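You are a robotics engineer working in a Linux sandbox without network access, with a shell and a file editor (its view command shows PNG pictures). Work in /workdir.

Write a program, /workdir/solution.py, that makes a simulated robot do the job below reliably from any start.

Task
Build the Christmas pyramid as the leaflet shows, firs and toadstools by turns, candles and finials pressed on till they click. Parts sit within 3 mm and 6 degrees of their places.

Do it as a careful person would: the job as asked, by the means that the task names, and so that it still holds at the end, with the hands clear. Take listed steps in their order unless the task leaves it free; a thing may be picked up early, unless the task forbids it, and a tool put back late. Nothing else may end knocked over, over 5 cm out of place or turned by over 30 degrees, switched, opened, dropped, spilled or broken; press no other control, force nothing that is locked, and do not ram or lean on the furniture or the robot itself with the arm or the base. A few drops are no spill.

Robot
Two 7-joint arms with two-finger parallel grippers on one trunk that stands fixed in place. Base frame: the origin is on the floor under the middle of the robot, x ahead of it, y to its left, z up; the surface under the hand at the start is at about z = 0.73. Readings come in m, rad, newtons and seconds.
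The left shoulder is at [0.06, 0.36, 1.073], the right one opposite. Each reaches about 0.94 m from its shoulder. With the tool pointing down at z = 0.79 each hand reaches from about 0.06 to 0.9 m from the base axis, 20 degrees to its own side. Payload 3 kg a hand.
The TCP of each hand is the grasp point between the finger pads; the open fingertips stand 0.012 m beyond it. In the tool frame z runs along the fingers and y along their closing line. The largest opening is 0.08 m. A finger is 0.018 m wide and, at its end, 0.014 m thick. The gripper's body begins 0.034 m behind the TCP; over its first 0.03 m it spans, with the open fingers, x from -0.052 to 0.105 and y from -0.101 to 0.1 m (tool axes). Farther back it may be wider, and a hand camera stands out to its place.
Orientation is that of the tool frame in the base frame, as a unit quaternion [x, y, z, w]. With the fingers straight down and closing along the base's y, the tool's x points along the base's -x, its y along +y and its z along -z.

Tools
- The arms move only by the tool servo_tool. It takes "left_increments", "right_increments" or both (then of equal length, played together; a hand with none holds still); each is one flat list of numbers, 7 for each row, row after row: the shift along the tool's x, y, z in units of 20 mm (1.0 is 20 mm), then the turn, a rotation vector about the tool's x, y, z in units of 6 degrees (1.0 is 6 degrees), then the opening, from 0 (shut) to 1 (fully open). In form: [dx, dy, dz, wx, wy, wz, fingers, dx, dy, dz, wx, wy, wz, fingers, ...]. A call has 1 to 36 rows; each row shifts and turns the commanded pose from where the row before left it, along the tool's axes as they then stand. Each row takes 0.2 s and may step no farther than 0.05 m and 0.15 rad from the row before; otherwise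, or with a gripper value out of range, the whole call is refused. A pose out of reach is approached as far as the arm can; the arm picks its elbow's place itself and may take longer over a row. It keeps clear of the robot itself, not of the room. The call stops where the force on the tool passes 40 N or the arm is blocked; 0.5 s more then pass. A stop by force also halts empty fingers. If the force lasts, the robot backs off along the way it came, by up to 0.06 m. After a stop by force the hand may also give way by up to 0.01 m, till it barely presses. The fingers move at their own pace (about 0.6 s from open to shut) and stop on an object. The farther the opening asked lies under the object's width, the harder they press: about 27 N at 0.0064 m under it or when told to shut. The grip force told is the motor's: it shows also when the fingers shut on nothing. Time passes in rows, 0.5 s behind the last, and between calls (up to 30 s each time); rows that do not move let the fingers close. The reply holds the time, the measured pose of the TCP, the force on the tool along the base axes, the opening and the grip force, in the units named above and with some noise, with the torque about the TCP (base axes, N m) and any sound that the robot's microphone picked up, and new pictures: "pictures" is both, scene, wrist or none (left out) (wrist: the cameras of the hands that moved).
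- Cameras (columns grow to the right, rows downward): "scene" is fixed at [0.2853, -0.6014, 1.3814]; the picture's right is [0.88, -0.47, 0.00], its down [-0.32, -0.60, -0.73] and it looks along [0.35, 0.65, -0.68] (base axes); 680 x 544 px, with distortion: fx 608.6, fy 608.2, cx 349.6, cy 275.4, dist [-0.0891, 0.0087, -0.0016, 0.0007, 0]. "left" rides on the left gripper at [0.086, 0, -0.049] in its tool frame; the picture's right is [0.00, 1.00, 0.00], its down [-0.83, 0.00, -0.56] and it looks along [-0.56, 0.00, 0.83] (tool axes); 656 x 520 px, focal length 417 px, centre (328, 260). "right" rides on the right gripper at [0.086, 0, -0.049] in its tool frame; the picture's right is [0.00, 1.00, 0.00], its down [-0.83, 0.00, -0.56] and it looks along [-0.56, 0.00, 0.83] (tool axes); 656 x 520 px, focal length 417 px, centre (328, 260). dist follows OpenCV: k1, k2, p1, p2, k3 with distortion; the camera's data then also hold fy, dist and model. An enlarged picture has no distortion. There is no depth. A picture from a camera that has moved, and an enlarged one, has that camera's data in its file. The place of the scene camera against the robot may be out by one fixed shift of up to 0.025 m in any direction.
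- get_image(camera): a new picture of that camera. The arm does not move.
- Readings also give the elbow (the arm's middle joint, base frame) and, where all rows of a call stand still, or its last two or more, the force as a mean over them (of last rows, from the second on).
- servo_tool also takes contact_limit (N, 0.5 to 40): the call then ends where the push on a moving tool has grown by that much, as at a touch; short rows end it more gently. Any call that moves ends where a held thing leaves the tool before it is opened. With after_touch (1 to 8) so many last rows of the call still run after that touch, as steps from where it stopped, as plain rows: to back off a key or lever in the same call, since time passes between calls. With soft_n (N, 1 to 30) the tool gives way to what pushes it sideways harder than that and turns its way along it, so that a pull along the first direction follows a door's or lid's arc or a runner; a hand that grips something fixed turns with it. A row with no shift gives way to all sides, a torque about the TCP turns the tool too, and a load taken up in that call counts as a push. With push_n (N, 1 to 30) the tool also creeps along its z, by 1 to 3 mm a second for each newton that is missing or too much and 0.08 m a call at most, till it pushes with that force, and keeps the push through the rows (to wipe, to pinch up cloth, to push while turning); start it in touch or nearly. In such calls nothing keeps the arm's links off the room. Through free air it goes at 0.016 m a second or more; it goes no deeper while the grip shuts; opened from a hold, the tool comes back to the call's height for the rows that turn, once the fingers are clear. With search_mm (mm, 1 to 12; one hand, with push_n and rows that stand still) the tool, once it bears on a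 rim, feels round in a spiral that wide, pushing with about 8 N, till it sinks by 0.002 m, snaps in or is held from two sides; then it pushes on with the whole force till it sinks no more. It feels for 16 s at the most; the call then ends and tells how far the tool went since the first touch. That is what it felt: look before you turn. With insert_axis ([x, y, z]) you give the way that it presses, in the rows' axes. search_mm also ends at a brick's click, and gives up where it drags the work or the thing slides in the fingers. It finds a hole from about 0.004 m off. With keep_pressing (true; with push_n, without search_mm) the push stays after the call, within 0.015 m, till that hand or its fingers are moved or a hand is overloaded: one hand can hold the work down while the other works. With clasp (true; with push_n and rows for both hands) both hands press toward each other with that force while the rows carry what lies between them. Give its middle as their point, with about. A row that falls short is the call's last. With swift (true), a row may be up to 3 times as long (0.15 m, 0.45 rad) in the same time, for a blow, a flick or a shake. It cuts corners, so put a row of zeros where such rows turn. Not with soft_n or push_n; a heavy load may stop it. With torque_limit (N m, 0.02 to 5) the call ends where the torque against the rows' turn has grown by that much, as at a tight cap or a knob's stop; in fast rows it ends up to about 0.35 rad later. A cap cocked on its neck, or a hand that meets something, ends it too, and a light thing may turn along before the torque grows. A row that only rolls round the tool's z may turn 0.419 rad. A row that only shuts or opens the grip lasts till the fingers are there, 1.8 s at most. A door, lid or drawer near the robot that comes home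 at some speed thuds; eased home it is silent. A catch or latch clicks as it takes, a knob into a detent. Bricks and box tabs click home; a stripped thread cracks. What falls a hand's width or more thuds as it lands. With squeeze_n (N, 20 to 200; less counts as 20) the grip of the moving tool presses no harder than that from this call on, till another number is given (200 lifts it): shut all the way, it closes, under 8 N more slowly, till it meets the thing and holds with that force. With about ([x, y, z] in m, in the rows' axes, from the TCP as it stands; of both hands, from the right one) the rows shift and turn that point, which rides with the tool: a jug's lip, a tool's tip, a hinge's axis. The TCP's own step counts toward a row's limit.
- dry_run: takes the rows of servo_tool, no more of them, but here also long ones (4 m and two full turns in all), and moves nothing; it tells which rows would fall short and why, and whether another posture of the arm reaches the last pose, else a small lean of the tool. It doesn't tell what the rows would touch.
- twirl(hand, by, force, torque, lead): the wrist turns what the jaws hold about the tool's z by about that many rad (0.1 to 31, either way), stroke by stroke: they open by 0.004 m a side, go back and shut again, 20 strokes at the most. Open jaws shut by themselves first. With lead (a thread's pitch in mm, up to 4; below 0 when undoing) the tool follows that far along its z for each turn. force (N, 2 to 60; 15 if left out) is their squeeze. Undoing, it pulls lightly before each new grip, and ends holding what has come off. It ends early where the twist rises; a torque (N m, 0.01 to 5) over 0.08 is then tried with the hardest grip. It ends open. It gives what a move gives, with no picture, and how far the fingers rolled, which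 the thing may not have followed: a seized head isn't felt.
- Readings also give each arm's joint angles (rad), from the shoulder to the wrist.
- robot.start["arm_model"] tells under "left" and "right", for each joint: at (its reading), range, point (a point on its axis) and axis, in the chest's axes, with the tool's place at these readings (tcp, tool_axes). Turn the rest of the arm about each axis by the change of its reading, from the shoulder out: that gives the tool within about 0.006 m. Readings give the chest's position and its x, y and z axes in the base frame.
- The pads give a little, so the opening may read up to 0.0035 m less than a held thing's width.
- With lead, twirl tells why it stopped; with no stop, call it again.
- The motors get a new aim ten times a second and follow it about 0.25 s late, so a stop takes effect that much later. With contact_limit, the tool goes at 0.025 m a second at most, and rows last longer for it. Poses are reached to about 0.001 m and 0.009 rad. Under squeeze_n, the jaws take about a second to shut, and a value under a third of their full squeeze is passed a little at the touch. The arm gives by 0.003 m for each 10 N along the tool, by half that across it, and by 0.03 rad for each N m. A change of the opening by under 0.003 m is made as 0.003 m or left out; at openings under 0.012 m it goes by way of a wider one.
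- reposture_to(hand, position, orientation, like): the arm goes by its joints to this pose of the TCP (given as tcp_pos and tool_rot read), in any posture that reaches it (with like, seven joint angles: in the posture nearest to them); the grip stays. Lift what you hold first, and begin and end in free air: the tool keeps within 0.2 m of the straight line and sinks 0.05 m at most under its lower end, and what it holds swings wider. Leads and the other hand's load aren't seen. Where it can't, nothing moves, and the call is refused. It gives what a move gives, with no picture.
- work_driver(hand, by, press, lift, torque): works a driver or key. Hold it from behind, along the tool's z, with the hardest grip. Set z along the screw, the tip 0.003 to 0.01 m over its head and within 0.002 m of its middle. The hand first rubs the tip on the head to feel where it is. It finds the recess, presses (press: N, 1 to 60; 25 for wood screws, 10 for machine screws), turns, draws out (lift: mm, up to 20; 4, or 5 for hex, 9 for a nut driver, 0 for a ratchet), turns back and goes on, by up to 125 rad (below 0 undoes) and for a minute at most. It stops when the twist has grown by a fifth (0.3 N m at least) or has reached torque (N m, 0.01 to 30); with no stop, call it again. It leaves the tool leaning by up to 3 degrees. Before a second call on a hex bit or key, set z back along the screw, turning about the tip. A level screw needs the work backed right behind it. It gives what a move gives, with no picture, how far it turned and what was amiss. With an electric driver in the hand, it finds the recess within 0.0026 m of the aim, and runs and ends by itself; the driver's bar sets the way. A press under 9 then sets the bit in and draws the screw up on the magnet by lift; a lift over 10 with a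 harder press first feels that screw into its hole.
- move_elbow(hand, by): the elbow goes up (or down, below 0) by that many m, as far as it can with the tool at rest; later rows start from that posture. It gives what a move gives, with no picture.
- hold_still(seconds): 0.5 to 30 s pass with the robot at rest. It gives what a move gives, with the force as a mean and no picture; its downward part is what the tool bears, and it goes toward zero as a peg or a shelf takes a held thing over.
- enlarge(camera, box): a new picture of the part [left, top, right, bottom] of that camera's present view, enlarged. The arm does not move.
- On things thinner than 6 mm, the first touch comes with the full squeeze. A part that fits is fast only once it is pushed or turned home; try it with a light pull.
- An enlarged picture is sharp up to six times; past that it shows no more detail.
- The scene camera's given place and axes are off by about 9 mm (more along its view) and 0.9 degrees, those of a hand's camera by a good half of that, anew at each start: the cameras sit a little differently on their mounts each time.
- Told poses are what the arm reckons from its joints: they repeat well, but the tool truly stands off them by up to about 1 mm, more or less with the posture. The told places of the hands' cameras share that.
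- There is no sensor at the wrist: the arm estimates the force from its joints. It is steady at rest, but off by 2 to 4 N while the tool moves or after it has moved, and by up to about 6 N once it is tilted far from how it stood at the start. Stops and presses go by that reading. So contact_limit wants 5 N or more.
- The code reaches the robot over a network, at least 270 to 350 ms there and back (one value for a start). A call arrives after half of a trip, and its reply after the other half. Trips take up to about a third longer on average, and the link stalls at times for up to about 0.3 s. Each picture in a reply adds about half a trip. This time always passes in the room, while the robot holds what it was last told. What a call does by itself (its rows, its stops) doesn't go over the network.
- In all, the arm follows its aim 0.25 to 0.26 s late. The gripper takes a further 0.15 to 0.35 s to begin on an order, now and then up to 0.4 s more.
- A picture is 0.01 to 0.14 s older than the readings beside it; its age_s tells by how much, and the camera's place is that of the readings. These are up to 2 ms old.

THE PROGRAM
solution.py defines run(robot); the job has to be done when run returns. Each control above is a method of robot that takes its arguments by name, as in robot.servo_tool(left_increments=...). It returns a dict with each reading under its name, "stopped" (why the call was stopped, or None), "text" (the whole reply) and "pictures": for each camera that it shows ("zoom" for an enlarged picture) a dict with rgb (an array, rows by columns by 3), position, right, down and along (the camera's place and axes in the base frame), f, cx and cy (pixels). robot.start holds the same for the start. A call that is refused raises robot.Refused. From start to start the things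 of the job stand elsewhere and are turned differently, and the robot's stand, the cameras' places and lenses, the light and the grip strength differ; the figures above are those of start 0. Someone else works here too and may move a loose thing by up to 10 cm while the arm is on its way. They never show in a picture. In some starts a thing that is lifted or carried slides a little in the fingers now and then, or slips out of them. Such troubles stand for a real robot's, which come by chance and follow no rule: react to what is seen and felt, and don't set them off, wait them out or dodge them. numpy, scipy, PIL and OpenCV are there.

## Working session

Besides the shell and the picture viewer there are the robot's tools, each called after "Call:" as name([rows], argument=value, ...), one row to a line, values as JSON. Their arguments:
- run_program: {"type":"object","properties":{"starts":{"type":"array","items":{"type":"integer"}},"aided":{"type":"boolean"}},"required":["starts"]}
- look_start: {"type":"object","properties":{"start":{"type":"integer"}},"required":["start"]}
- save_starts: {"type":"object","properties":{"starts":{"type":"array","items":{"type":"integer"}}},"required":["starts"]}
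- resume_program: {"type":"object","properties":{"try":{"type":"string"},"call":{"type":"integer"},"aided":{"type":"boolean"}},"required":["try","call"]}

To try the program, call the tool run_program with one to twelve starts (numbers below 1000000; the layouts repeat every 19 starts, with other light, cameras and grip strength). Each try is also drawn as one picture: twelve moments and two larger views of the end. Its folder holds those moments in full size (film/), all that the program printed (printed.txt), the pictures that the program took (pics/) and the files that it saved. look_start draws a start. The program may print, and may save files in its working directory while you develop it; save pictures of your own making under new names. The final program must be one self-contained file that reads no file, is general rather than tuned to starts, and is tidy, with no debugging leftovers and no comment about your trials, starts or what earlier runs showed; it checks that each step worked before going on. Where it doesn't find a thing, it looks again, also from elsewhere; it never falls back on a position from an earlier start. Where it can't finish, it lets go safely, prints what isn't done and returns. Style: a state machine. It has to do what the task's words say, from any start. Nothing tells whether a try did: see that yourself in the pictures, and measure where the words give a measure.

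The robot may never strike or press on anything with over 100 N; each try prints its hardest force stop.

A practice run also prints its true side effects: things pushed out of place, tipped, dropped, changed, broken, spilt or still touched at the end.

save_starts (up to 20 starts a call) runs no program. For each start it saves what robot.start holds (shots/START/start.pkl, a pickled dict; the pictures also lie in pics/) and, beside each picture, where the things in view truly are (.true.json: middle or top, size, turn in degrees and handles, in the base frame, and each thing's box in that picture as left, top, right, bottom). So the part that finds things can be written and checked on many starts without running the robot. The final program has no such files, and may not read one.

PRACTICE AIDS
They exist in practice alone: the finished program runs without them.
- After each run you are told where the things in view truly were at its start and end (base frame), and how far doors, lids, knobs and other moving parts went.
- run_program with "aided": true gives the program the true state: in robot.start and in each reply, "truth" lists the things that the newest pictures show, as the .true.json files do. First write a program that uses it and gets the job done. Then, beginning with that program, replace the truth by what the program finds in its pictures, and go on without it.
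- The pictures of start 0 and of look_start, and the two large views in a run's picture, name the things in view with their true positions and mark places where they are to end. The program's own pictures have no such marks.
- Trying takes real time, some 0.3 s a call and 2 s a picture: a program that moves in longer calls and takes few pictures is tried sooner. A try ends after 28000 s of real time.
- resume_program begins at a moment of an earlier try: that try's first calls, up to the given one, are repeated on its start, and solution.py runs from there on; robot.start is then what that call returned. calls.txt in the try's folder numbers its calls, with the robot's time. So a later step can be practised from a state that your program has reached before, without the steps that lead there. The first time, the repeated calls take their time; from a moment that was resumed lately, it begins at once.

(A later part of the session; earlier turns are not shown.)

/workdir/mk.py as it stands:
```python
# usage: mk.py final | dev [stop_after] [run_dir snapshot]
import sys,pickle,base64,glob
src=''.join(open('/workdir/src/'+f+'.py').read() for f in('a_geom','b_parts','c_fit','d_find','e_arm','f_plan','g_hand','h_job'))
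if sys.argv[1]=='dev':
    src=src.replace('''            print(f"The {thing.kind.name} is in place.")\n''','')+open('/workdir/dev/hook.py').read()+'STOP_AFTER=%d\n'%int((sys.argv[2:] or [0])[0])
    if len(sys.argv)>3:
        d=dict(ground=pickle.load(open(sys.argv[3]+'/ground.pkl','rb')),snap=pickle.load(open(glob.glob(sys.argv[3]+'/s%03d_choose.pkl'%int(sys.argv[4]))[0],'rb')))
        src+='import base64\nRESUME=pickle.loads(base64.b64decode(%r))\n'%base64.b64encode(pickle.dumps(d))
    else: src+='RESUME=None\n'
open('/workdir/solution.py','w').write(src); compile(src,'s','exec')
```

```bash
cd /workdir; sed -n 1,330p src/d_find.py
```

```text
# ------------------------------------------------------------------ finding things

class Thing(Body):
    """A part at a pose. Once it is built in, slot is its place on the pyramid, and fast tells that it is pressed home.

    failures counts how often each grasp of it went wrong, and refusals how often no grasp was free. bumps are where
    the fingers met something beside it.
    """

    def __init__(self, kind, at, shape=None):
        super().__init__(shape or kind.shape, at)
        self.kind, self.slot, self.score, self.fast = kind, None, 0.0, not kind.clicks
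        self.failures, self.refusals, self.bumps = collections.Counter(), 0, []

    @property
    def heart(self):
        return apply(self.pose, self.kind.heart)

    @property
    def balls(self):
        return carried(self.pose, self.kind.balls)

    @property
    def upright(self):
        return self.pose[2, 2] > math.cos(12 * DEG)

    def exposure(self, view, others=()):
        """The share of its side toward the camera that the view shows."""
        points, normals = apply(self.pose, self.kind.skin[:200, :3]), self.kind.skin[:200, 3:6] @ self.pose[:3, :3].T
        points = points[np.sum(normals * (view.eye - points), 1) > 0]
        shown = unhidden(points, view.eye, [*others, *view.screens]) & view.inside(view.project(points))
        return shown.sum() / max(len(shown), 1)


class Ground:
    """The table as a grid: where it is, where the boards lie on it, and how high it is everywhere."""

    CELL, CORNER, CELLS = 2.5 * MM, np.array([0.3, -0.8]), (360, 700)
    BOARD_SIZE, RAIL_HEIGHT = np.array([0.27, 0.24, BOARD_TOP - TABLE_TOP]), 14 * MM

    def __init__(self, views):
        self.points = np.dstack([*(np.mgrid[:self.CELLS[0], :self.CELLS[1]] * self.CELL + self.CORNER[:, None, None]),
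                                 np.full(self.CELLS, TABLE_TOP)])
        green = cv2.morphologyEx(np.uint8(self.looks(views, 0, [])[..., TABLE] > 0.45), cv2.MORPH_OPEN, np.ones((4, 4)))
        _, labels, stats, _ = cv2.connectedComponentsWithStats(green)
        cells = np.argwhere(green & (stats[labels, cv2.CC_STAT_AREA] * self.CELL ** 2 > 30e-4))
        if not len(cells):
            raise Trouble("the table is not in view")
        self.table, self.boards = np.zeros((2, *self.CELLS), np.uint8)
        cv2.fillConvexPoly(self.table, cv2.convexHull(cells[:, ::-1].astype(np.int32)), 1)
        looks = self.looks(views, self.BOARD_SIZE[2], [])
        for _ in range(2):
            self.add_board(np.where(self.boards, -1, looks[..., BOARD] - looks[..., TABLE] - 0.5 * (self.table == 0)))
        self.points[..., 2] += self.boards * self.BOARD_SIZE[2]
        self.ceiling = cv2.dilate(self.points[..., 2].copy(), np.ones((3, 3)))
        self.inland = cv2.distanceTransform(self.table, cv2.DIST_L2, 5) * self.CELL
        self.offboard = cv2.distanceTransform(1 - self.boards, cv2.DIST_L2, 5) * self.CELL

    def looks(self, views, lift, bodies):
        """For each cell, how likely each colour is there, as a mean of the views that show it."""
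        votes, seen = np.zeros((*self.CELLS, 8), np.float32), np.zeros((*self.CELLS, 1), np.float32)
        for view in views:
            pixels = view.project(self.points + UP * lift).astype(np.float32)
            shown = cv2.remap(view.uncovered(bodies), pixels, None, cv2.INTER_NEAREST)[..., None]
            votes += shown * cv2.remap(view.colours, pixels, None, cv2.INTER_NEAREST)
            seen += shown
        return votes / np.maximum(seen, 1)

    def add_board(self, blue):
        size, best = tuple(np.round(self.BOARD_SIZE[1::-1] / self.CELL).astype(int)), (0.2, None)
        for angle in np.arange(-20, 20.1, 1.0):
            turning = cv2.getRotationMatrix2D((self.CELLS[1] / 2, self.CELLS[0] / 2), angle, 1)
            means = cv2.blur(cv2.warpAffine(blue.astype(np.float32), turning, self.CELLS[::-1]), size)
            _, score, _, place = cv2.minMaxLoc(means)
            if score > best[0]:
                corners = cv2.boxPoints((tuple(np.subtract(place, 0.5)), tuple(map(float, np.subtract(size, 1))), 0))
                best = score, cv2.transform(corners[None], cv2.invertAffineTransform(turning))
        if best[1] is not None:
            cv2.fillConvexPoly(self.boards, np.round(best[1] * 16).astype(np.int32), 1, shift=4)

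    def add_rails(self, views, things):
        """Raises the ceiling over the wooden rests that are fixed to the boards."""
        wood = np.uint8(self.looks(views, 8 * MM, things)[..., WOOD] > 0.6) & self.boards
        wood = cv2.dilate(cv2.morphologyEx(wood, cv2.MORPH_OPEN, np.ones((3, 3))), np.ones((3, 3)))
        self.ceiling[wood > 0] = BOARD_TOP + self.RAIL_HEIGHT

    def spots(self, pitch, near=None, within=0.0):
        """Points on the table and the boards at about that pitch; all of them, or those near a point."""
        step = max(1, round(pitch / self.CELL))
        points = self.points[::step, ::step][self.table[::step, ::step] > 0]
        return points if near is None else points[norm(points[:, :2] - near[:2]) < within]

    def flat(self, points):
        """How far each point is from the nearest step or edge."""
        steps = cv2.morphologyEx(np.float32(self.ceiling), cv2.MORPH_GRADIENT, np.ones((3, 3))) > MM
        return self.read(cv2.distanceTransform(self.table & ~steps, cv2.DIST_L2, 5), points) * self.CELL

    def read(self, grid, points):
        cells = np.clip(np.round((points[..., :2] - self.CORNER) / self.CELL), 0, np.array(self.CELLS) - 1).astype(int)
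        return grid[cells[..., 0], cells[..., 1]]

    def gap(self, sets):
        """For each set of balls, its least gap to the table or a board."""
        return np.min(sets[..., 2] - sets[..., 3] - self.read(self.ceiling, sets), -1)


def resting(kind, tilt, lift=0.0, roll=0.0):
    """The pose in which the kind rests on a level at height 0, tilted toward x, with its heart over the origin."""
    tilted = pose(rot=turn((roll, tilt, 0)))
    heart = apply(tilted, kind.heart)
    return shifted(tilted, (-heart[0], -heart[1], lift - apply(tilted, kind.shape.corners)[:, 2].min()))


def spun(angles, poses=np.eye(4), at=np.zeros(3)):
    """The poses turned about the upright through the origin by each of the angles, then shifted."""
    out = np.tile(np.eye(4), np.shape(angles) + (1, 1))
    out[..., 0, 0] = out[..., 1, 1] = np.cos(angles)
    out[..., 1, 0], out[..., 0, 1] = np.sin(angles), -np.sin(angles)
    out[..., :3, 3] = at
    return out @ poses


def lookalikes(thing):
    """The things round the same heart that colours do not tell from the given one, the likeliest first."""
    kind, rots = thing.kind, [thing.pose[:3, :3]]
    if kind is BEAM:
        rots += [rots[0] @ turn((roll * DEG, 0, 0)) for roll in (32, -32, 90)]
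    if kind is FINIAL:
        rots += [np.eye(3)] + [turn(UP * k * 30 * DEG) @ turn((0, (90, 104)[k % 2] * DEG, 0)) for k in range(12)]
    potted = kind.potted and thing.upright and abs(thing.pose[2, 3] - BOARD_TOP) < 6 * MM
    return ([Thing(kind, thing.pose, kind.potted)] if potted else []) + [
        Thing(kind, pose(thing.heart, rot) @ pose(-kind.heart)) for rot in rots]


class Search:
    """Looks for things of one kind in some views: colours suggest poses, and edges confirm them."""

    def __init__(self, kind, views, known):
        self.kind, self.views, self.known = kind, views, list(known)
        self.rng = np.random.default_rng(0)
        self.pitch = max(3 * MM, kind.size / 16)
        screens = [thing for thing in known if thing.kind not in (FOOT, TURNTABLE) or thing.kind.mark == kind.mark]
        self.masks = [view.uncovered(screens) for view in views]

    def votes(self, poses, count, screens=()):
        """How far the views agree with the kind's colours at each pose, and how much of it shows past the screens."""
        skin = self.kind.skin[:count]
        points = skin[:, :3] @ np.swapaxes(poses[:, :3, :3], 1, 2) + poses[:, None, :3, 3]
        normals = skin[:, 3:6] @ np.swapaxes(poses[:, :3, :3], 1, 2)
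        agreed, shown = np.zeros((2, len(poses)))
        for view, mask in zip(self.views, self.masks):
            near = np.flatnonzero(view.inside(view.project(poses[:, :3, 3]), -60 - 2000 * self.kind.size))
            facing = np.sum(normals[near] * (view.eye - points[near]), 2) > 0
            weights = view.lookup(mask, points[near]) * facing / np.maximum(facing.sum(1, keepdims=True), 1)
            if screens and len(near):
                weights *= unhidden((points + normals * MM).reshape(-1, 3), view.eye, screens).reshape(weights.shape)
            odds = np.maximum(view.lookup(view.colours, points[near], skin[:, 6].astype(int)),
                              view.lookup(view.colours, points[near], self.kind.mark) / 2)
            agreed[near] += np.sum(weights * odds, 1)
            shown[near] += weights.sum(1)
        return agreed, shown

    def evidence(self, poses, count):
        agreed, shown = self.votes(poses, count)
        return (agreed - 0.5 * shown) / np.sqrt(shown + 0.5)

    def in_the_open(self, hearts):
        """Whether it is mostly the table, a board or a known thing that shows round each of the points."""
        ring, balance = hearts[:, None] + Shape.ring(1, 0.5) * (self.kind.size + 8 * MM), 0
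        for view in self.views:
            bare = view.lookup(view.colours, ring, TABLE) + view.lookup(view.colours, ring, BOARD)
            unknown = view.lookup(view.uncovered(self.known), ring) * (1 - bare)
            balance += 0.55 * view.inside(view.project(ring)) - unknown
        return balance.sum(1) > 0

    def guesses(self, spots, rests):
        """Poses at the spots of the ground, for each way that the kind can rest, the likeliest first."""
        kind, found = self.kind, []
        marks = [cv2.dilate(view.colours[..., kind.mark] * mask, np.ones((5, 5), np.uint8))
                 for view, mask in zip(self.views, self.masks)]
        for tilt, lift in rests:
            rest = resting(kind, tilt, lift)
            hearts = spots + apply(rest, kind.heart)
            votes = sum(view.lookup(mark, hearts) - 0.45 * view.lookup(mask, hearts)
                        for view, mark, mask in zip(self.views, marks, self.masks))
            best = np.argsort(-votes)[:np.sum(votes > 0.2)]
            if kind.mark == RED:
                best = best[self.in_the_open(hearts[best])]
            span = 2 * math.pi if tilt else kind.period
            angles = np.arange(-span / 2, span / 2, min(0.3, 2.5 * self.pitch / kind.size)) if span else np.zeros(1)
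            at = spots[best[:1200 if tilt else 2500]]
            found.append(spun(np.tile(angles, len(at)), rest, np.repeat(at, len(angles), 0)))
        poses = np.vstack(found)
        for count, keep in ((12, 4000), (70, 1500)):
            poses = poses[np.argsort(-self.evidence(poses, count))[:keep]]
        return poses

    def sharpen(self, start):
        """Shifts and turns a pose to where the colours agree best."""
        for spread in (1, 0.6, 0.35):
            heart = apply(start, self.kind.heart)
            steps = self.rng.normal(size=(120, 4)) * spread * self.pitch * (1, 1, 0.1, 2.5 / self.kind.size)
            best = steps[np.argsort(-self.evidence(spun(steps[:, 3], shifted(start, -heart), heart + steps[:, :3]),
                                                   160))[:12]].mean(0)
            start = spun(best[3], shifted(start, -heart), heart + best[:3])
        return start

    def confirm(self, guess, rough=False, leaning=4):
        """A copy of the guessed thing that is fitted to the edges, with a score from 0 to 1."""
        kind, thing = self.kind, Thing(self.kind, guess.pose, guess.shape)
        shown = [np.mean(view.lookup(mask, thing.balls[:, :3])) / norm(view.eye - thing.heart)
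                 for view, mask in zip(self.views, self.masks)]
        views = [self.views[k] for k in np.argsort(shown)[:-5:-1] if shown[k] > 0.3 * max(shown)]
        leaning *= {FOOT: 0.08, LEAFLET: 0.25, FINIAL: 0.5, BEAM: 2.5}.get(kind, 1)

        def fit(item, reach):
            plays = [([item], Play(pose(item.heart), (4, 4, 3 if len(views) > 1 else 1), (leaning, leaning, 10)))]
            plays += [([view], Play(view.tool, 0.5, 0)) for view in views[1:]]
            done = Fit([(item, view) for view in views], plays, self.known, reach)
            for view in views[1:]:
                view.pose = done.first[view]
            return done.quality(item)

        if not views:
            return thing
        if kind in (FOOT, TURNTABLE) and rough:
            steps = np.mgrid[-8:9, -8:9, :1].reshape(3, -1).T * kind.size / 35
            poses = shifted(np.tile(thing.pose, (len(steps), 1, 1)), steps)
            thing.pose = poses[np.argmax(edge_scores(thing, views, poses, self.known, blur=2.5))]
            fit(thing, self.pitch)
            turned = [thing.pose @ spin(angle) for angle in np.arange(0, kind.period, 6 * DEG)]
            thing.pose = max(turned, key=lambda at: edge_scores(Body(kind.shape, at), views[:2], at[None], blur=2)[0])
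        trials = lookalikes(thing) if rough else [thing]
        for trial in trials:
            fit(trial, 1.5 * self.pitch)
            trial.score = fit(trial, 1.5 * MM)
            tilt = angle_between(UP, trial.pose[:3, 2])
            if kind is FINIAL and min(abs(tilt - rest) for rest, _ in kind.rests) > 8 * DEG:
                trial.score *= 0.85
            if trial.score > (0.75 if trial.shape is kind.potted else 0.9):
                break
        thing = max(trials, key=lambda item: item.score)
        screens = self.known + [thing] if kind.plug and kind is not TURNTABLE else ()
        agreed, shown = self.votes(thing.pose[None], 200, screens)
        thing.score *= min(1.0, (agreed[0] / 0.7 + 0.05 * (not rough)) / (shown[0] + 0.05))
        return thing

    def best(self, spots, rests, least=0.55, unlikely=lambda point: False):
        """The best confirmed thing clear of the known ones, or None. At unlikely points it has to fit well."""
        poses, found = self.guesses(spots, rests), []
        hearts = poses[:, :3, :3] @ self.kind.heart + poses[:, :3, 3]
        ways = poses[:, :3, 0 if self.kind in (BEAM, LEAFLET) else 2]
        fresh = self.evidence(poses, 70) > -0.25
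        while fresh.any() and len(found) < 8:
            k = np.argmax(fresh)
            alike = np.abs(ways @ ways[k]) if self.kind is BEAM else ways @ ways[k] + 2 * (self.kind is FINIAL)
            fresh &= (norm(hearts - hearts[k]) > 3.5 * self.pitch) | (alike < 0.85)
            thing = self.confirm(Thing(self.kind, self.sharpen(poses[k])), rough=True)
            if (any(ball_gap(thing.balls[None], other.balls)[0] < -14 * MM for other in self.known)
                    or thing.score < 0.73 and unlikely(thing.heart)):
                thing.score = 0.0
            found.append(thing)
            if thing.score > max(0.7, 0.88 - 0.04 * len(found)):
                break
        best = max(found, key=lambda item: item.score, default=None)
        return best if best and best.score > least else None


def refit(thing, view, others, poses, play):
    """Fits a thing that is most likely at its pose, but may be at one of the other poses; gives the quality."""
    if thing.kind.period:
        poses = np.vstack([poses, thing.pose @ spun(np.arange(-45, 46, 3) * DEG)])
    scores = edge_scores(thing, [view], poses, others, blur=2)
    ends = poses[:, :3, :3] @ (thing.shape.corners[[0, -1]]).T + poses[:, :3, 3:]
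    starts, tried = [thing.pose], []
    for _ in range(2):
        best = np.argmax(scores)
        starts.append(poses[best])
        scores[np.abs(ends - ends[best]).max((1, 2)) < 4 * MM] = -1
    for bonus, thing.pose in zip((0.04, 0, 0), starts):
        quality = Fit([(thing, view)], [([thing], play)], others, 2.5 * MM).quality(thing)
        tipped = min(angle_between(starts[0][:3, 2], thing.pose[:3, 2]), 5 * DEG)
        tried.append((quality + bonus - 0.8 * tipped, quality, thing.pose))
    _, quality, thing.pose = max(tried, key=lambda item: item[0])
    return quality


def nudged(grid):
    """Poses for a grid of shifts (mm) and turns (degrees), with an axis for each of the six."""
    rows = grid.reshape(6, -1).T
    poses = np.tile(np.eye(4), (len(rows), 1, 1))
    poses[:, :3, :3], poses[:, :3, 3] = turn(rows[:, 3:] * DEG), rows[:, :3] * MM
    return poses


def refit_held(thing, view, others):
    """Fits a thing that may have slid, swung or rolled between the fingers; gives the quality."""
    swings = nudged(np.mgrid[-12:13:2, :1, -12:13:2, :1, -20:21:4, :1])
    rolls = nudged(np.mgrid[-4:5:2, :1, -4:5:2, -7:8:7, -8:9:4, -7:8:7])
    slides, quality = nudged(np.mgrid[:1, :1, -46:47:2, :1, :1, :1]), 0
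    if thing.kind.turned and thing.kind.period:
        slides = np.vstack([slides, nudged(np.mgrid[:1, :1, -12:13:1.5, :1, :1, -22.5:23:1.5])])
    for leans in ((0.7, 1, 0.7), (2, 3, 2), (2, 3, 2)):
        grasp = inverse(view.tool) @ thing.pose
        poses = view.tool @ np.vstack([swings @ grasp, rolls @ grasp, grasp @ slides])
        before, quality = quality, refit(thing, view, others, poses, Play(view.tool, (1.2, 0.4, 1.2), leans))
        if quality > 0.75 or quality < before + 0.02:
            break
    return quality


class Slot:
    """A place for a part: a point, in mm, of the part that holds it."""

    def __init__(self, holder, point, number=0):
        self.holder, self.point, self.number = holder, np.multiply(point, MM), number

    @property
    def pose(self):
        return pose(apply(self.holder.pose, self.point)) @ spin(yaw_of(self.holder.pose))


class Scene:
    """What stands on the table. built lists the parts of the pyramid so far, the foot first.

    ghosts are points at which a part was looked for in vain, and sway is how far the rod's tip stands off the upright.
    """
```

```bash
cd /workdir; sed -n 331,610p src/d_find.py
```

```text
    KINDS = FOOT, LEAFLET, TURNTABLE, VANE, BEAM, PILLAR, TOADSTOOL, CANDLE, FIR, FINIAL

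    def __init__(self, ground):
        self.ground, self.things, self.built, self.rings, self.ghosts = ground, [], [], [], []
        self.sway = np.zeros(3)

    def loose(self, kind):
        return [thing for thing in self.things if thing.kind is kind and thing not in self.built]

    def placed(self, *kinds):
        return [thing for thing in self.built if thing.kind in kinds]

    def others(self, thing):
        return [other for other in self.things if other is not thing]

    def balls(self, without=None):
        return np.vstack([np.zeros((0, 4))] + [thing.balls for thing in self.others(without) + self.rings])

    def riders(self, thing):
        """A built part with all that it carries."""
        borne = [other for other in self.built[1:] if other.slot.holder is thing]
        return [thing] + [rider for other in borne for rider in self.riders(other)]

    def move(self, thing, motion):
        for rider in self.riders(thing):
            rider.pose = motion @ rider.pose

    def twist(self, angle):
        turntable = self.placed(TURNTABLE)[0]
        self.move(turntable, turntable.pose @ spin(angle) @ inverse(turntable.pose))

    def forget(self, thing):
        lost = self.riders(thing)
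        self.things = [other for other in self.things if other not in lost]
        self.built = [other for other in self.built if other not in lost]

    def missing(self):
        return [kind for kind in self.KINDS if sum(thing.kind is kind for thing in self.things) < kind.count]

    def slots(self, kind):
        """The free places for that kind. Firs and toadstools take the turntable's seats by turns."""
        holder, points = PLACES.get(kind, (None, ()))
        slots = [Slot(thing, point, number) for thing in self.placed(holder) for number, point in enumerate(points)]
        for thing in self.placed(FIR, TOADSTOOL) if kind in (FIR, TOADSTOOL) else ():
            slots = [slot for slot in slots if (slot.number - thing.slot.number) % 2 == (thing.kind is not kind)]
        return [slot for slot in slots
                if all(norm(slot.pose[:3, 3] - thing.pose[:3, 3]) > 0.02 for thing in self.placed(kind))]

    def beam_target(self, over_rod):
        """Where the beam has to be, seen from above, to go over the rod's tip or over the tenons."""
        low, high = (apply(pillar.pose, UP * PILLAR_TOP * MM) for pillar in self.placed(PILLAR))
        middle = self.placed(TURNTABLE)[0].pose[:3, 3] + self.sway if over_rod else (low + high) / 2
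        height = (low + high)[2] / 2 - (PILLAR_TOP - SHOULDER) * MM
        return pose((*middle[:2], height)) @ spin(math.atan2(high[1] - low[1], high[0] - low[0]))

    def straighten(self):
        """Sets the built parts to their exact places on the foot."""
        self.built[0].pose = levelled(self.built[0].pose)
        for thing in self.built[1:]:
            thing.pose = pose(thing.slot.pose[:3, 3]) @ spin(yaw_of(thing.pose))

    def restore(self, poses):
        for thing, at in zip(self.built, poses):
            thing.pose = at

    def follow_lean(self, view):
        """Tips the turntable in its bearing to where the view shows it."""
        turntable = self.placed(TURNTABLE)[0]
        leans = turntable.pose @ nudged(np.mgrid[:1, :1, :1, -2.4:2.5:0.6, -2.4:2.5:0.6, :1])
        scores = edge_scores(turntable, [view], leans, self.things) - norm(leans[:, :2, 2])
        self.move(turntable, leans[np.argmax(scores)] @ inverse(turntable.pose))

    def follow_shift(self, view):
        """Shifts the whole pyramid to where the view shows it."""
        steps = nudged(np.mgrid[-6:7:1.5, -6:7:1.5, -4:5, :1, :1, :1])
        scores = sum(edge_scores(thing, [view], steps @ thing.pose, self.things, 2.5)
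                     for thing in self.placed(FOOT, PILLAR, CANDLE, BEAM))
        self.move(self.built[0], steps[np.argmax(scores - norm(steps[:, :3, 3]))])

    def fit_pyramid(self, view, start, reach=4 * MM, follow=None):
        """Fits the built parts to the view from the start poses on; gives the quality and their poses.

        Only a view that shows the foot tells how the pyramid is turned.
        """
        self.restore(start)
        self.straighten()
        foot, lean = self.built[0], 0.2 if self.placed(BEAM) else 0.7
        yaw = 3 if foot.exposure(view, self.others(foot)) > 0.1 else 0.1
        if follow:
            follow(view)
        plays = [([part], Play(part.pose, (0.2, 0.2, 2), (2, 2, 0))) for part in self.built if not part.fast]
        plays += [(self.placed(PILLAR, BEAM, FINIAL), Play(beam.pose, (0.7, 0.7, 0), (0, 0, 0.3)))
                  for beam in self.placed(BEAM)] or [([pillar], Play(pillar.pose, (0.2, 0.2, 0), (0.4, 0.4, 0)))
                                                     for pillar in self.placed(PILLAR)]
        plays += [(self.riders(part), Play(part.pose, 0, (lean, lean, 5))) for part in self.placed(TURNTABLE)]
        plays += [(self.built, Play(foot.pose, (4, 4, 1), (0.15, 0.15, yaw)))]
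        fit = Fit([(thing, view) for thing in self.built], plays, self.things, reach)
        return fit.quality(*self.built), [thing.pose for thing in self.built]

    def seen_twist(self, view):
        """By how much the turntable has to be turned to agree clearly better with the view's edges."""
        turntable, angles = self.placed(TURNTABLE)[0], np.arange(-44, 45, 4) * DEG
        riders, scores = self.riders(turntable)[:5], []
        screens = [thing for thing in self.things if thing not in riders]
        for motion in turntable.pose @ spun(angles) @ inverse(turntable.pose):
            bodies = [Body(rider.shape, motion @ rider.pose) for rider in riders]
            scores.append(sum(edge_scores(body, [view], body.pose[None], screens + bodies, 1)[0] for body in bodies))
        return angles[np.argmax(scores)] * (max(scores) > scores[len(angles) // 2] + 0.02)

    def sight(self, view):
        """Fits the pyramid to the view; tells whether it stands about where it was thought to."""
        before, wobbly = [thing.pose for thing in self.built], bool(self.placed(TURNTABLE)) and not self.placed(BEAM)
        quality, poses = self.fit_pyramid(view, before)

        def attempt(*details):
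            return max((quality, poses), self.fit_pyramid(view, *details), key=lambda fit: fit[0])

        if quality < (0.75 if wobbly else 0.93):
            quality, poses = attempt(before, 3 * MM, self.follow_shift)
        if quality < 0.6:
            quality, poses = attempt(before, 9 * MM)
        if wobbly and quality < 0.88:
            quality, poses = attempt(poses, 4 * MM, self.follow_lean)
        if self.placed(TURNTABLE) and (len(self.placed(FIR, TOADSTOOL)) < 2 or quality < 0.8):
            self.restore(poses)
            angle = self.seen_twist(view)
            if angle:
                self.twist(angle)
                quality, poses = attempt([thing.pose for thing in self.built], 4 * MM, wobbly and self.follow_lean)
        self.restore(poses if quality > 0.45 else before)
        return quality > 0.45

    def measure_sway(self, views):
        """Measures how far the rod's tip stands off the upright; tells whether any of the views showed that."""
        turntable, sways = self.placed(TURNTABLE)[0], []
        for view in filter(self.sight, views):
            tip = apply(turntable.pose, UP * ROD_TOP * MM)
            screens = self.others(turntable) + view.screens
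            if view.inside(view.project(tip)) and unhidden(tip[None], view.eye, screens)[0]:
                sways.append((tip - turntable.pose[:3, 3]) * (1, 1, 0))
        self.sway = np.mean(sways, 0) if sways else np.zeros(3)
        return bool(sways)

    def settle(self, thing):
        """Puts a thing that stands nearly as it can rest exactly so."""
        floor = self.ground.read(self.ground.points[..., 2], thing.pose[:3, 3])
        for tilt, lift in thing.kind.rests:
            if not tilt and thing.pose[2, 2] > math.cos(8 * DEG) and abs(thing.pose[2, 3] - floor - lift) < 4 * MM:
                middle = apply(thing.pose, thing.kind.middle)
                thing.pose = pose((*middle[:2], floor + lift)) @ spin(yaw_of(thing.pose))

    def brinking(self):
        """The finials that lie so near the edge of a board that a jolt would roll them off it."""
        def on_board(thing, step):
            return self.ground.read(self.ground.boards, thing.heart + unit(np.cross(UP, thing.pose[:3, 2])) * step)

        return [thing for thing in self.loose(FINIAL) if not thing.upright and on_board(thing, 0)
                and not (on_board(thing, 11 * MM) and on_board(thing, -11 * MM))]

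    def spots(self, search, near=None, within=0.0):
        """Points on which the searched kind may lie: on the ground, the foot and the turntable, and in its places."""
        spots = [self.ground.spots(search.pitch)] + [slot.pose[None, :3, 3] for slot in self.slots(search.kind)]
        for thing in self.placed(FOOT, TURNTABLE):
            radius, top = (0.092, FOOT_TOP) if thing.kind is FOOT else (0.054, DISC_TOP)
            spots.append(self.ground.spots(search.pitch, thing.pose[:3, 3], radius))
            spots[-1][:, 2] = thing.pose[2, 3] + top * MM
        spots = np.vstack(spots)
        return spots if near is None else spots[norm(spots[:, :2] - near[:2]) < within]

    def unlikely(self, point):
        """Whether a part was looked for there in vain before, or the point is far from the boards and the foot."""
        feet = [thing.heart for thing in self.things if thing.kind is FOOT]
        far = feet and norm(point - feet[0]) > 0.25 and self.ground.read(self.ground.offboard, point) > 0.11
        return far or any(norm(point - ghost) < 0.02 for ghost in self.ghosts)

    def adopt(self, thing, found):
        """Takes over what has been seen of a loose thing, and of the ring or the peg that holds it."""
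        thing.pose, thing.shape = found.pose, found.shape
        pegged = thing.kind is VANE and 5 * MM < thing.pose[2, 3] - BOARD_TOP < 15 * MM
        if pegged or thing.shape is thing.kind.potted:
            self.rings = [ring for ring in self.rings if norm(ring.pose[:3, 3] - thing.pose[:3, 3]) > 0.02]
            self.rings.append(Thing(RING, levelled(thing.pose, BOARD_TOP)))

    def close_look(self, thing, view):
        """Finds a loose thing and the rings beside it anew in a view from near by; tells whether it shows there."""
        search = Search(thing.kind, [view], self.others(thing))
        found = search.confirm(thing, leaning=0.5 if thing.pose[2, 2] > math.cos(1.5 * DEG) else 4)
        rivals = [search.confirm(thing, rough=True)] if found.score < 0.7 or thing.kind is FINIAL else []
        if max(rival.score for rival in rivals + [found]) < 0.55:
            rivals.append(search.best(self.spots(search, thing.heart, 0.13), thing.kind.rests, 0.65))
        for rival in filter(None, rivals):
            if rival.score > found.score + 0.08:
                found = rival
        if found.score < 0.45:
            return False
        self.adopt(thing, found)
        for ring in self.rings:
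            if norm(ring.heart - thing.heart) < 0.06 and thing.shape is not thing.kind.potted:
                Fit([(ring, view)], [([ring], Play(ring.pose, (2, 2, 0), 0))], self.things)
        return True

    def follow_twist(self, views):
        """Turns the turntable to where the views show its figures."""
        figures, angles = self.placed(FIR, TOADSTOOL), np.arange(-180, 180, 3) * DEG
        if figures:
            axis, known = figures[0].slot.holder.pose, [thing for thing in self.things if thing not in figures]
            odds = sum(Search(figure.kind, views, known).evidence(axis @ spun(angles) @ inverse(axis) @ figure.pose, 70)
                       for figure in figures)
            best = np.argmax(odds - 0.15 * np.minimum(np.abs(angles), 0.7))
            if odds[best] > 0:
                self.twist(angles[best])

    def revise(self, thing, views, known):
        """Checks a thing against the views, if they show it. A pyramid that has been shifted is followed."""
        search = Search(thing.kind, views, [other for other in known if other is not thing])
        if thing.kind is LEAFLET or thing.kind.clicks and thing.fast or search.votes(thing.pose[None], 200)[1][0] < 0.9:
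            return
        found = search.confirm(thing)
        if thing in self.built[:1]:
            if found.score < 0.5:
                search = Search(FOOT, views, [other for other in known if other not in self.built])
                found = search.best(self.ground.spots(search.pitch, thing.heart, 0.15), FOOT.rests, 0.3) or found
            if found.score > 0.3:
                self.move(thing, matched(thing.pose, found.pose, False) @ inverse(thing.pose))
                self.straighten()
        elif thing.slot:
            agreed, shown = np.ravel(search.votes(thing.pose[None], 200, known))
            misfit = found.score < 0.5 or norm(found.heart - thing.heart) > 7 * MM
            if misfit and shown > 0.6 and agreed < 0.25 * shown:
                self.forget(thing)
        elif found.score < 0.6:
            self.forget(thing)
        else:
            self.settle(found)
            self.adopt(thing, found)

    def take_stock(self, views, held=None, leaning=False):
        """Brings the things up to date with the views: drops those that are gone and looks for those missing.

        Views past a load show too little to take a part off the pyramid's list.
        """
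        for thing in dict.fromkeys(self.built + self.things):
            if thing in self.others(held) and not (held and thing.slot):
                self.revise(thing, views, self.others(held))
            if thing in self.built[:1]:
                self.follow_twist(views)
        for kind in self.KINDS:
            while kind in self.missing():
                search = Search(kind, views, self.others(held))
                leans = [(tilt * DEG, 0) for tilt in (20, 40, 60, 75, 120, 180) if leaning and kind.plug]
                found = search.best(self.spots(search), kind.rests + leans, unlikely=self.unlikely)
                if not found:
                    break
                self.settle(found)
                self.adopt(found, found)
                self.things.append(found)

    def seated(self, kind):
        """A loose thing of that kind that sits in a free place, with that place; or None."""
        for thing, slot in itertools.product(self.loose(kind), self.slots(kind)):
            distance, angle = apart(thing.pose, matched(thing.pose, slot.pose, kind.turned))
            if distance < (6 if kind.clicks else 3) * MM and angle < (9 if kind.clicks else 5) * DEG:
                return thing, slot
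        return None

    def loosen(self, point):
        """Takes it that the clicking parts at about the height of the point may have come out of their catches."""
        for thing in self.built:
            if thing.kind.clicks and abs(thing.heart[2] - point[2]) < 0.05:
                thing.fast = False

    def build_in(self, thing, slot):
        thing.slot = slot
        self.built.append(thing)
```

```bash
cd /workdir; python3 mk.py final; cp solution.py dev/final_v5.py; awk 'length>120' solution.py | wc -l; cat /tmp/lint.py | head -30; python3 /tmp/lint.py; wc -l solution.py; grep -n "open(\|pickle\|truth" solution.py
```

```text
0
import ast,sys,builtins,symtable,re
src=open('/workdir/solution.py').read(); tree=ast.parse(src)
top=symtable.symtable(src,'s','exec'); G={s.get_name() for s in top.get_symbols() if s.is_assigned() or s.is_imported() or s.is_namespace()}
def walk(t):
    for s in t.get_symbols():
        if s.is_global() and s.is_referenced() and s.get_name() not in G and not hasattr(builtins,s.get_name()): print('undefined',s.get_name(),t.get_name())
        if t.get_type()=='function' and s.is_local() and not s.is_referenced() and not s.get_name().startswith(('_','.')) and s.get_name()!='self':
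            used=any(c2.get_name()==s.get_name() for c in allkids(t) for c2 in c.get_symbols())
            if not used: print('unused local',s.get_name(),t.get_name())
    for c in t.get_children(): walk(c)
def allkids(t):
    for c in t.get_children():
        yield c; yield from allkids(c)
walk(top)
names=set(G)|{n.name for n in ast.walk(tree) if isinstance(n,ast.FunctionDef)}|{n.attr for n in ast.walk(tree) if isinstance(n,ast.Attribute) and isinstance(n.ctx,ast.Store)}
for n in sorted(names):
    if len(re.findall(r'\b'+n+r'\b',src))<2 and not n.startswith('__'): print('once only',n)
unused local rim lathe
unused local z genexpr
unused local at stack
unused local z disc
unused local reach __init__
unused local share __init__
unused local gradients descend
unused local bodies quality
unused local side seat_by_fingers
unused local screens __init__
unused local point lambda
unused local kind loose
unused local kinds placed
unused local thing others
unused local lost forget
unused local points slots
unused local lean fit_pyramid
unused local motion seen_twist
unused local on_board brinking
unused local leaning take_stock
unused local elbow links
unused local inward links
unused local width cages
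unused local picks relay
unused local seconds relay
unused local after shoving
unused local strokes shoving
unused local balls elbow_room
unused local point viewpoint
unused local bearing viewpoint
unused local tilt viewpoint
unused local distance viewpoint
unused local bar route
unused local fingers glide
2562 solution.py
912:    def in_the_open(self, hearts):
933:                best = best[self.in_the_open(hearts[best])]
```

Call:
run_program(starts=[418,419,420,421,423,424])

```text
start 418: the program ran to its end; ended at 679 s after 281 calls; force stops 0; side effects: none; picture: runs/043_start418/film.png
truly, at the start (base frame, m): pyramid foot middle [0.605, 0.054, 0.752], turned 105.0 degrees; pyramid turntable middle [0.72, 0.29, 0.829], turned -90.0 degrees; little fir middle [0.626, 0.451, 0.758], turned 28.0 degrees; toadstool middle [0.62, 0.285, 0.761], turned -90.0 degrees; little fir middle [0.62, 0.335, 0.768], turned -90.0 degrees; toadstool middle [0.62, 0.235, 0.761], turned -90.0 degrees; cross beam middle [0.535, 0.275, 0.754], turned -80.0 degrees; turned pillar middle [0.61, -0.115, 0.814], turned -90.0 degrees; turned pillar middle [0.545, -0.115, 0.814], turned -90.0 degrees; vane wheel middle [0.703, -0.225, 0.774], turned -90.0 degrees; red finial middle [0.53, -0.206, 0.749], turned 11.0 degrees; red finial middle [0.557, -0.348, 0.739], turned 114.0 degrees; pyramid candle middle [0.591, -0.17, 0.775], turned -90.0 degrees; pyramid candle middle [0.591, -0.214, 0.775], turned -90.0 degrees; pyramid candle middle [0.591, -0.258, 0.775], turned -90.0 degrees; pyramid candle middle [0.591, -0.302, 0.775], turned -90.0 degrees
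truly, at the end (base frame, m): pyramid foot middle [0.589, 0.029, 0.752], turned 170.0 degrees; pyramid turntable middle [0.589, 0.03, 0.843], turned -109.0 degrees; little fir middle [0.558, 0.015, 0.81], turned -3.0 degrees; toadstool middle [0.574, 0.061, 0.803], turned -1.0 degrees; little fir middle [0.62, 0.045, 0.81], turned -123.0 degrees; toadstool middle [0.604, -0.002, 0.804], turned -105.0 degrees; cross beam middle [0.589, 0.029, 0.884], turned -10.0 degrees; turned pillar middle [0.66, 0.016, 0.828], turned -91.0 degrees; turned pillar middle [0.518, 0.042, 0.828], turned -87.0 degrees; vane wheel middle [0.589, 0.03, 0.94], turned -61.0 degrees; red finial middle [0.66, 0.016, 0.902], turned -83.0 degrees; red finial middle [0.518, 0.042, 0.902], turned -2.0 degrees; pyramid candle middle [0.652, 0.073, 0.791], turned -135.0 degrees; pyramid candle middle [0.546, 0.092, 0.791], turned -45.0 degrees; pyramid candle middle [0.633, -0.033, 0.791], turned -16.0 degrees; pyramid candle middle [0.526, -0.014, 0.791], turned -60.0 degrees
The foot is in place.
The turntable is in place.
The fir is in place.
The toadstool is in place.
The fir is in place.
The toadstool is in place.
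The pillar is in place.
The pillar is in place.
The candle is in place.
The candle is in place.
The candle is in place.
The candle is in place.
The beam is in place.
The finial is in place.
approach: the finial lies 4 mm and 9 degrees off
The finial is in place.
The vane wheel is in place.
The pyramid is built.

start 419: the program ran to its end; ended at 817 s after 341 calls; force stops 0; side effects: none; picture: runs/043_start419/film.png
truly, at the start (base frame, m): pyramid foot middle [0.807, 0.058, 0.752], turned 95.0 degrees; pyramid turntable middle [0.866, 0.306, 0.829], turned 149.0 degrees; little fir middle [0.723, 0.491, 0.74], turned 146.0 degrees; toadstool middle [0.72, 0.285, 0.761], turned -90.0 degrees; little fir middle [0.72, 0.335, 0.768], turned -90.0 degrees; toadstool middle [0.864, 0.197, 0.761], turned -137.0 degrees; cross beam middle [0.633, 0.25, 0.753], turned 99.0 degrees; turned pillar middle [0.71, -0.115, 0.814], turned -90.0 degrees; turned pillar middle [0.645, -0.115, 0.814], turned -90.0 degrees; vane wheel middle [0.803, -0.225, 0.774], turned -90.0 degrees; red finial middle [0.624, -0.23, 0.749], turned -175.0 degrees; red finial middle [0.655, -0.347, 0.739], turned 172.0 degrees; pyramid candle middle [0.691, -0.17, 0.775], turned -90.0 degrees; pyramid candle middle [0.691, -0.214, 0.775], turned -90.0 degrees; pyramid candle middle [0.691, -0.258, 0.775], turned -90.0 degrees; pyramid candle middle [0.691, -0.302, 0.775], turned -90.0 degrees
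truly, at the end (base frame, m): pyramid foot middle [0.688, 0.032, 0.752], turned -10.0 degrees; pyramid turntable middle [0.688, 0.032, 0.843], turned 60.0 degrees; little fir middle [0.655, 0.023, 0.81], turned 173.0 degrees; toadstool middle [0.697, -0.002, 0.803], turned -164.0 degrees; little fir middle [0.722, 0.04, 0.81], turned -163.0 degrees; toadstool middle [0.679, 0.066, 0.804], turned -165.0 degrees; cross beam middle [0.688, 0.032, 0.884], turned 170.0 degrees; turned pillar middle [0.76, 0.02, 0.828], turned -73.0 degrees; turned pillar middle [0.618, 0.044, 0.828], turned -74.0 degrees; vane wheel middle [0.689, 0.031, 0.94], turned -60.0 degrees; red finial middle [0.76, 0.02, 0.902], turned -78.0 degrees; red finial middle [0.618, 0.044, 0.902], turned 175.0 degrees; pyramid candle middle [0.751, 0.076, 0.791], turned -122.0 degrees; pyramid candle middle [0.644, 0.094, 0.791], turned -30.0 degrees; pyramid candle middle [0.732, -0.031, 0.791], turned -16.0 degrees; pyramid candle middle [0.626, -0.012, 0.791], turned -61.0 degrees
The foot is in place.
The turntable is in place.
The fir is in place.
The toadstool is in place.
The fir is in place.
The toadstool is in place.
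The pillar is in place.
The pillar is in place.
The candle is in place.
The candle is in place.
The candle is in place.
The candle is in place.
approach: the beam lies 8 mm and 7 degrees off
The beam is in place.
The finial is in place.
The finial is in place.
The vane wheel is in place.
The pyramid is built.

start 420: the program ran to its end; ended at 738 s after 303 calls; force stops 0; side effects: none; picture: runs/043_start420/film.png
truly, at the start (base frame, m): pyramid foot middle [0.778, 0.012, 0.752], turned -16.0 degrees; pyramid turntable middle [0.793, 0.246, 0.829], turned -1.0 degrees; little fir middle [0.705, 0.442, 0.739], turned -2.0 degrees; toadstool middle [0.67, 0.235, 0.761], turned -90.0 degrees; little fir middle [0.67, 0.285, 0.768], turned -90.0 degrees; toadstool middle [0.629, 0.124, 0.743], turned -2.0 degrees; cross beam middle [0.605, 0.26, 0.754], turned -90.0 degrees; turned pillar middle [0.682, -0.172, 0.814], turned -89.0 degrees; turned pillar middle [0.617, -0.173, 0.814], turned -89.0 degrees; vane wheel middle [0.777, -0.281, 0.774], turned -89.0 degrees; red finial middle [0.615, -0.25, 0.751], turned -89.0 degrees; red finial middle [0.61, -0.371, 0.749], turned -45.0 degrees; pyramid candle middle [0.664, -0.228, 0.775], turned -89.0 degrees; pyramid candle middle [0.664, -0.272, 0.775], turned -89.0 degrees; pyramid candle middle [0.665, -0.316, 0.775], turned -89.0 degrees; pyramid candle middle [0.666, -0.36, 0.775], turned -89.0 degrees
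truly, at the end (base frame, m): pyramid foot middle [0.64, -0.029, 0.752], turned -10.0 degrees; pyramid turntable middle [0.64, -0.029, 0.843], turned 91.0 degrees; little fir middle [0.664, -0.004, 0.81], turned -146.0 degrees; toadstool middle [0.665, -0.054, 0.804], turned 136.0 degrees; little fir middle [0.615, -0.054, 0.81], turned 76.0 degrees; toadstool middle [0.615, -0.005, 0.803], turned -16.0 degrees; cross beam middle [0.64, -0.028, 0.884], turned -10.0 degrees; turned pillar middle [0.711, -0.041, 0.829], turned -75.0 degrees; turned pillar middle [0.569, -0.016, 0.829], turned -89.0 degrees; vane wheel middle [0.64, -0.029, 0.94], turned -59.0 degrees; red finial middle [0.569, -0.016, 0.902], turned -14.0 degrees; red finial middle [0.711, -0.041, 0.902], turned -58.0 degrees; pyramid candle middle [0.596, 0.034, 0.791], turned -60.0 degrees; pyramid candle middle [0.702, 0.015, 0.791], turned -179.0 degrees; pyramid candle middle [0.577, -0.073, 0.791], turned -108.0 degrees; pyramid candle middle [0.684, -0.091, 0.791], turned -13.0 degrees
The foot is in place.
The turntable is in place.
The fir is in place.
The toadstool is in place.
The fir is in place.
The toadstool is in place.
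The pillar is in place.
The pillar is in place.
The candle is in place.
The candle is in place.
The candle is in place.
The candle is in place.
The beam is in place.
The finial is in place.
The finial is in place.
The vane wheel is in place.
The pyramid is built.

start 421: the program ran to its end; ended at 744 s after 309 calls; force stops 0; side effects: none; picture: runs/043_start421/film.png
truly, at the start (base frame, m): pyramid foot middle [0.751, 0.093, 0.752], turned -97.0 degrees; pyramid turntable middle [0.76, 0.345, 0.829], turned -88.0 degrees; little fir middle [0.73, 0.529, 0.739], turned 5.0 degrees; toadstool middle [0.661, 0.336, 0.761], turned -88.0 degrees; little fir middle [0.659, 0.386, 0.768], turned -88.0 degrees; toadstool middle [0.78, 0.259, 0.761], turned 57.0 degrees; cross beam middle [0.58, 0.259, 0.746], turned -65.0 degrees; turned pillar middle [0.662, -0.062, 0.814], turned -91.0 degrees; turned pillar middle [0.597, -0.061, 0.814], turned -91.0 degrees; vane wheel middle [0.753, -0.173, 0.774], turned -91.0 degrees; red finial middle [0.601, -0.168, 0.749], turned -126.0 degrees; red finial middle [0.583, -0.32, 0.739], turned 174.0 degrees; pyramid candle middle [0.642, -0.116, 0.775], turned -91.0 degrees; pyramid candle middle [0.641, -0.16, 0.775], turned -91.0 degrees; pyramid candle middle [0.641, -0.204, 0.775], turned -91.0 degrees; pyramid candle middle [0.64, -0.248, 0.775], turned -91.0 degrees
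truly, at the end (base frame, m): pyramid foot middle [0.65, 0.081, 0.752], turned 171.0 degrees; pyramid turntable middle [0.65, 0.081, 0.843], turned -14.0 degrees; little fir middle [0.668, 0.051, 0.81], turned -11.0 degrees; toadstool middle [0.679, 0.099, 0.804], turned -103.0 degrees; little fir middle [0.631, 0.111, 0.81], turned -29.0 degrees; toadstool middle [0.62, 0.063, 0.803], turned -154.0 degrees; cross beam middle [0.65, 0.081, 0.884], turned -9.0 degrees; turned pillar middle [0.722, 0.07, 0.829], turned -91.0 degrees; turned pillar middle [0.579, 0.092, 0.829], turned -91.0 degrees; vane wheel middle [0.65, 0.081, 0.94], turned -61.0 degrees; red finial middle [0.579, 0.092, 0.902], turned 179.0 degrees; red finial middle [0.722, 0.07, 0.902], turned -83.0 degrees; pyramid candle middle [0.712, 0.126, 0.791], turned -90.0 degrees; pyramid candle middle [0.605, 0.142, 0.791], turned -74.0 degrees; pyramid candle middle [0.695, 0.019, 0.791], turned -31.0 degrees; pyramid candle middle [0.589, 0.036, 0.791], turned -61.0 degrees
The foot is in place.
The turntable is in place.
The fir is in place.
The toadstool is in place.
The fir is in place.
The toadstool is in place.
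The pillar is in place.
The pillar is in place.
The candle is in place.
The candle is in place.
The candle is in place.
The candle is in place.
The beam is in place.
The finial is in place.
The finial is in place.
The vane wheel is in place.
The pyramid is built.

start 423: the program ran to its end; ended at 745 s after 306 calls; force stops 0; side effects: none; picture: runs/043_start423/film.png
truly, at the start (base frame, m): pyramid foot middle [0.755, 0.106, 0.752], turned 12.0 degrees; pyramid turntable middle [0.858, 0.345, 0.829], turned -89.0 degrees; little fir middle [0.72, 0.526, 0.758], turned 111.0 degrees; toadstool middle [0.75, 0.365, 0.761], turned 70.0 degrees; little fir middle [0.834, 0.478, 0.768], turned 2.0 degrees; toadstool middle [0.759, 0.288, 0.761], turned -89.0 degrees; cross beam middle [0.692, 0.362, 0.754], turned -89.0 degrees; turned pillar middle [0.71, -0.065, 0.814], turned -90.0 degrees; turned pillar middle [0.645, -0.065, 0.814], turned -90.0 degrees; vane wheel middle [0.803, -0.175, 0.774], turned -90.0 degrees; red finial middle [0.572, -0.072, 0.739], turned -75.0 degrees; red finial middle [0.648, -0.301, 0.739], turned -109.0 degrees; pyramid candle middle [0.691, -0.12, 0.775], turned -90.0 degrees; pyramid candle middle [0.691, -0.164, 0.775], turned -90.0 degrees; pyramid candle middle [0.691, -0.208, 0.775], turned -90.0 degrees; pyramid candle middle [0.691, -0.252, 0.775], turned -90.0 degrees
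truly, at the end (base frame, m): pyramid foot middle [0.688, 0.092, 0.752], turned -9.0 degrees; pyramid turntable middle [0.688, 0.092, 0.843], turned 3.0 degrees; little fir middle [0.662, 0.116, 0.81], turned 141.0 degrees; toadstool middle [0.711, 0.118, 0.804], turned -54.0 degrees; little fir middle [0.714, 0.069, 0.81], turned 122.0 degrees; toadstool middle [0.665, 0.066, 0.803], turned -58.0 degrees; cross beam middle [0.688, 0.092, 0.884], turned -9.0 degrees; turned pillar middle [0.617, 0.103, 0.829], turned -60.0 degrees; turned pillar middle [0.759, 0.082, 0.829], turned -90.0 degrees; vane wheel middle [0.688, 0.092, 0.94], turned -75.0 degrees; red finial middle [0.617, 0.103, 0.902], turned -142.0 degrees; red finial middle [0.76, 0.082, 0.902], turned 35.0 degrees; pyramid candle middle [0.75, 0.138, 0.791], turned -120.0 degrees; pyramid candle middle [0.643, 0.154, 0.791], turned -119.0 degrees; pyramid candle middle [0.734, 0.031, 0.791], turned -31.0 degrees; pyramid candle middle [0.627, 0.047, 0.791], turned -62.0 degrees
The foot is in place.
The turntable is in place.
The fir is in place.
The toadstool is in place.
The fir is in place.
The toadstool is in place.
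The pillar is in place.
The pillar is in place.
The candle is in place.
The candle is in place.
The candle is in place.
The candle is in place.
The beam is in place.
The finial is in place.
The finial is in place.
The vane wheel is in place.
The pyramid is built.

start 424: the program ran to its end; ended at 906 s after 382 calls; force stops 0; side effects: none; picture: runs/043_start424/film.png
truly, at the start (base frame, m): pyramid foot middle [0.759, 0.187, 0.752], turned -87.0 degrees; pyramid turntable middle [0.824, 0.396, 0.829], turned 84.0 degrees; little fir middle [0.706, 0.609, 0.758], turned 11.0 degrees; toadstool middle [0.737, 0.436, 0.761], turned -91.0 degrees; little fir middle [0.737, 0.486, 0.768], turned -91.0 degrees; toadstool middle [0.736, 0.386, 0.761], turned -91.0 degrees; cross beam middle [0.672, 0.462, 0.754], turned -91.0 degrees; turned pillar middle [0.71, 0.035, 0.814], turned -90.0 degrees; turned pillar middle [0.645, 0.035, 0.814], turned -90.0 degrees; vane wheel middle [0.803, -0.075, 0.774], turned -90.0 degrees; red finial middle [0.628, -0.007, 0.749], turned -39.0 degrees; red finial middle [0.641, -0.19, 0.739], turned 96.0 degrees; pyramid candle middle [0.691, -0.02, 0.775], turned -90.0 degrees; pyramid candle middle [0.691, -0.064, 0.775], turned -90.0 degrees; pyramid candle middle [0.691, -0.108, 0.775], turned -90.0 degrees; pyramid candle middle [0.691, -0.152, 0.775], turned -90.0 degrees
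truly, at the end (base frame, m): pyramid foot middle [0.689, 0.181, 0.752], turned -10.0 degrees; pyramid turntable middle [0.689, 0.18, 0.843], turned 63.0 degrees; little fir middle [0.699, 0.147, 0.81], turned 160.0 degrees; toadstool middle [0.656, 0.17, 0.803], turned 58.0 degrees; little fir middle [0.678, 0.214, 0.81], turned -48.0 degrees; toadstool middle [0.721, 0.191, 0.804], turned 60.0 degrees; cross beam middle [0.689, 0.18, 0.884], turned 170.0 degrees; turned pillar middle [0.76, 0.168, 0.828], turned -75.0 degrees; turned pillar middle [0.618, 0.193, 0.828], turned -14.0 degrees; vane wheel middle [0.688, 0.18, 0.94], turned -75.0 degrees; red finial middle [0.618, 0.193, 0.902], turned 175.0 degrees; pyramid candle middle [0.645, 0.243, 0.791], turned -105.0 degrees; pyramid candle middle [0.751, 0.225, 0.791], turned -135.0 degrees; pyramid candle middle [0.733, 0.118, 0.791], turned -32.0 degrees; pyramid candle middle [0.627, 0.136, 0.791], turned -60.0 degrees
The foot is in place.
convey: the turntable has left the fingers
The turntable is in place.
The fir is in place.
The toadstool is in place.
The fir is in place.
The toadstool is in place.
The pillar is in place.
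The pillar is in place.
The candle is in place.
The candle is in place.
The candle is in place.
The candle is in place.
The beam is in place.
The finial is in place.
The finial is in place.
The vane wheel is in place.
The pyramid is built.
```

```bash
cd /workdir; ls runs/043_start424; tail -5 runs/043_start424/calls.txt | cut -c1-250; grep -c heard runs/043_start424/calls.txt; ls runs/043_start424/pics | tail -8; ls runs/043_start424/film
```

```text
calls.txt
film
film.png
pics
printed.txt
solution.py
378 896.1 s reposture_to
379 896.5 s get_image
380 901.0 s reposture_to
381 903.2 s reposture_to
382 905.4 s reposture_to
0
417_right.json
417_right.png
421_right.json
421_right.png
424_right.json
424_right.png
427_right.json
427_right.png
00_0s.png
01_26s.png
02_88s.png
03_115s.png
04_158s.png
05_204s.png
06_303s.png
07_380s.png
08_469s.png
09_584s.png
10_797s.png
11_906s.png
```

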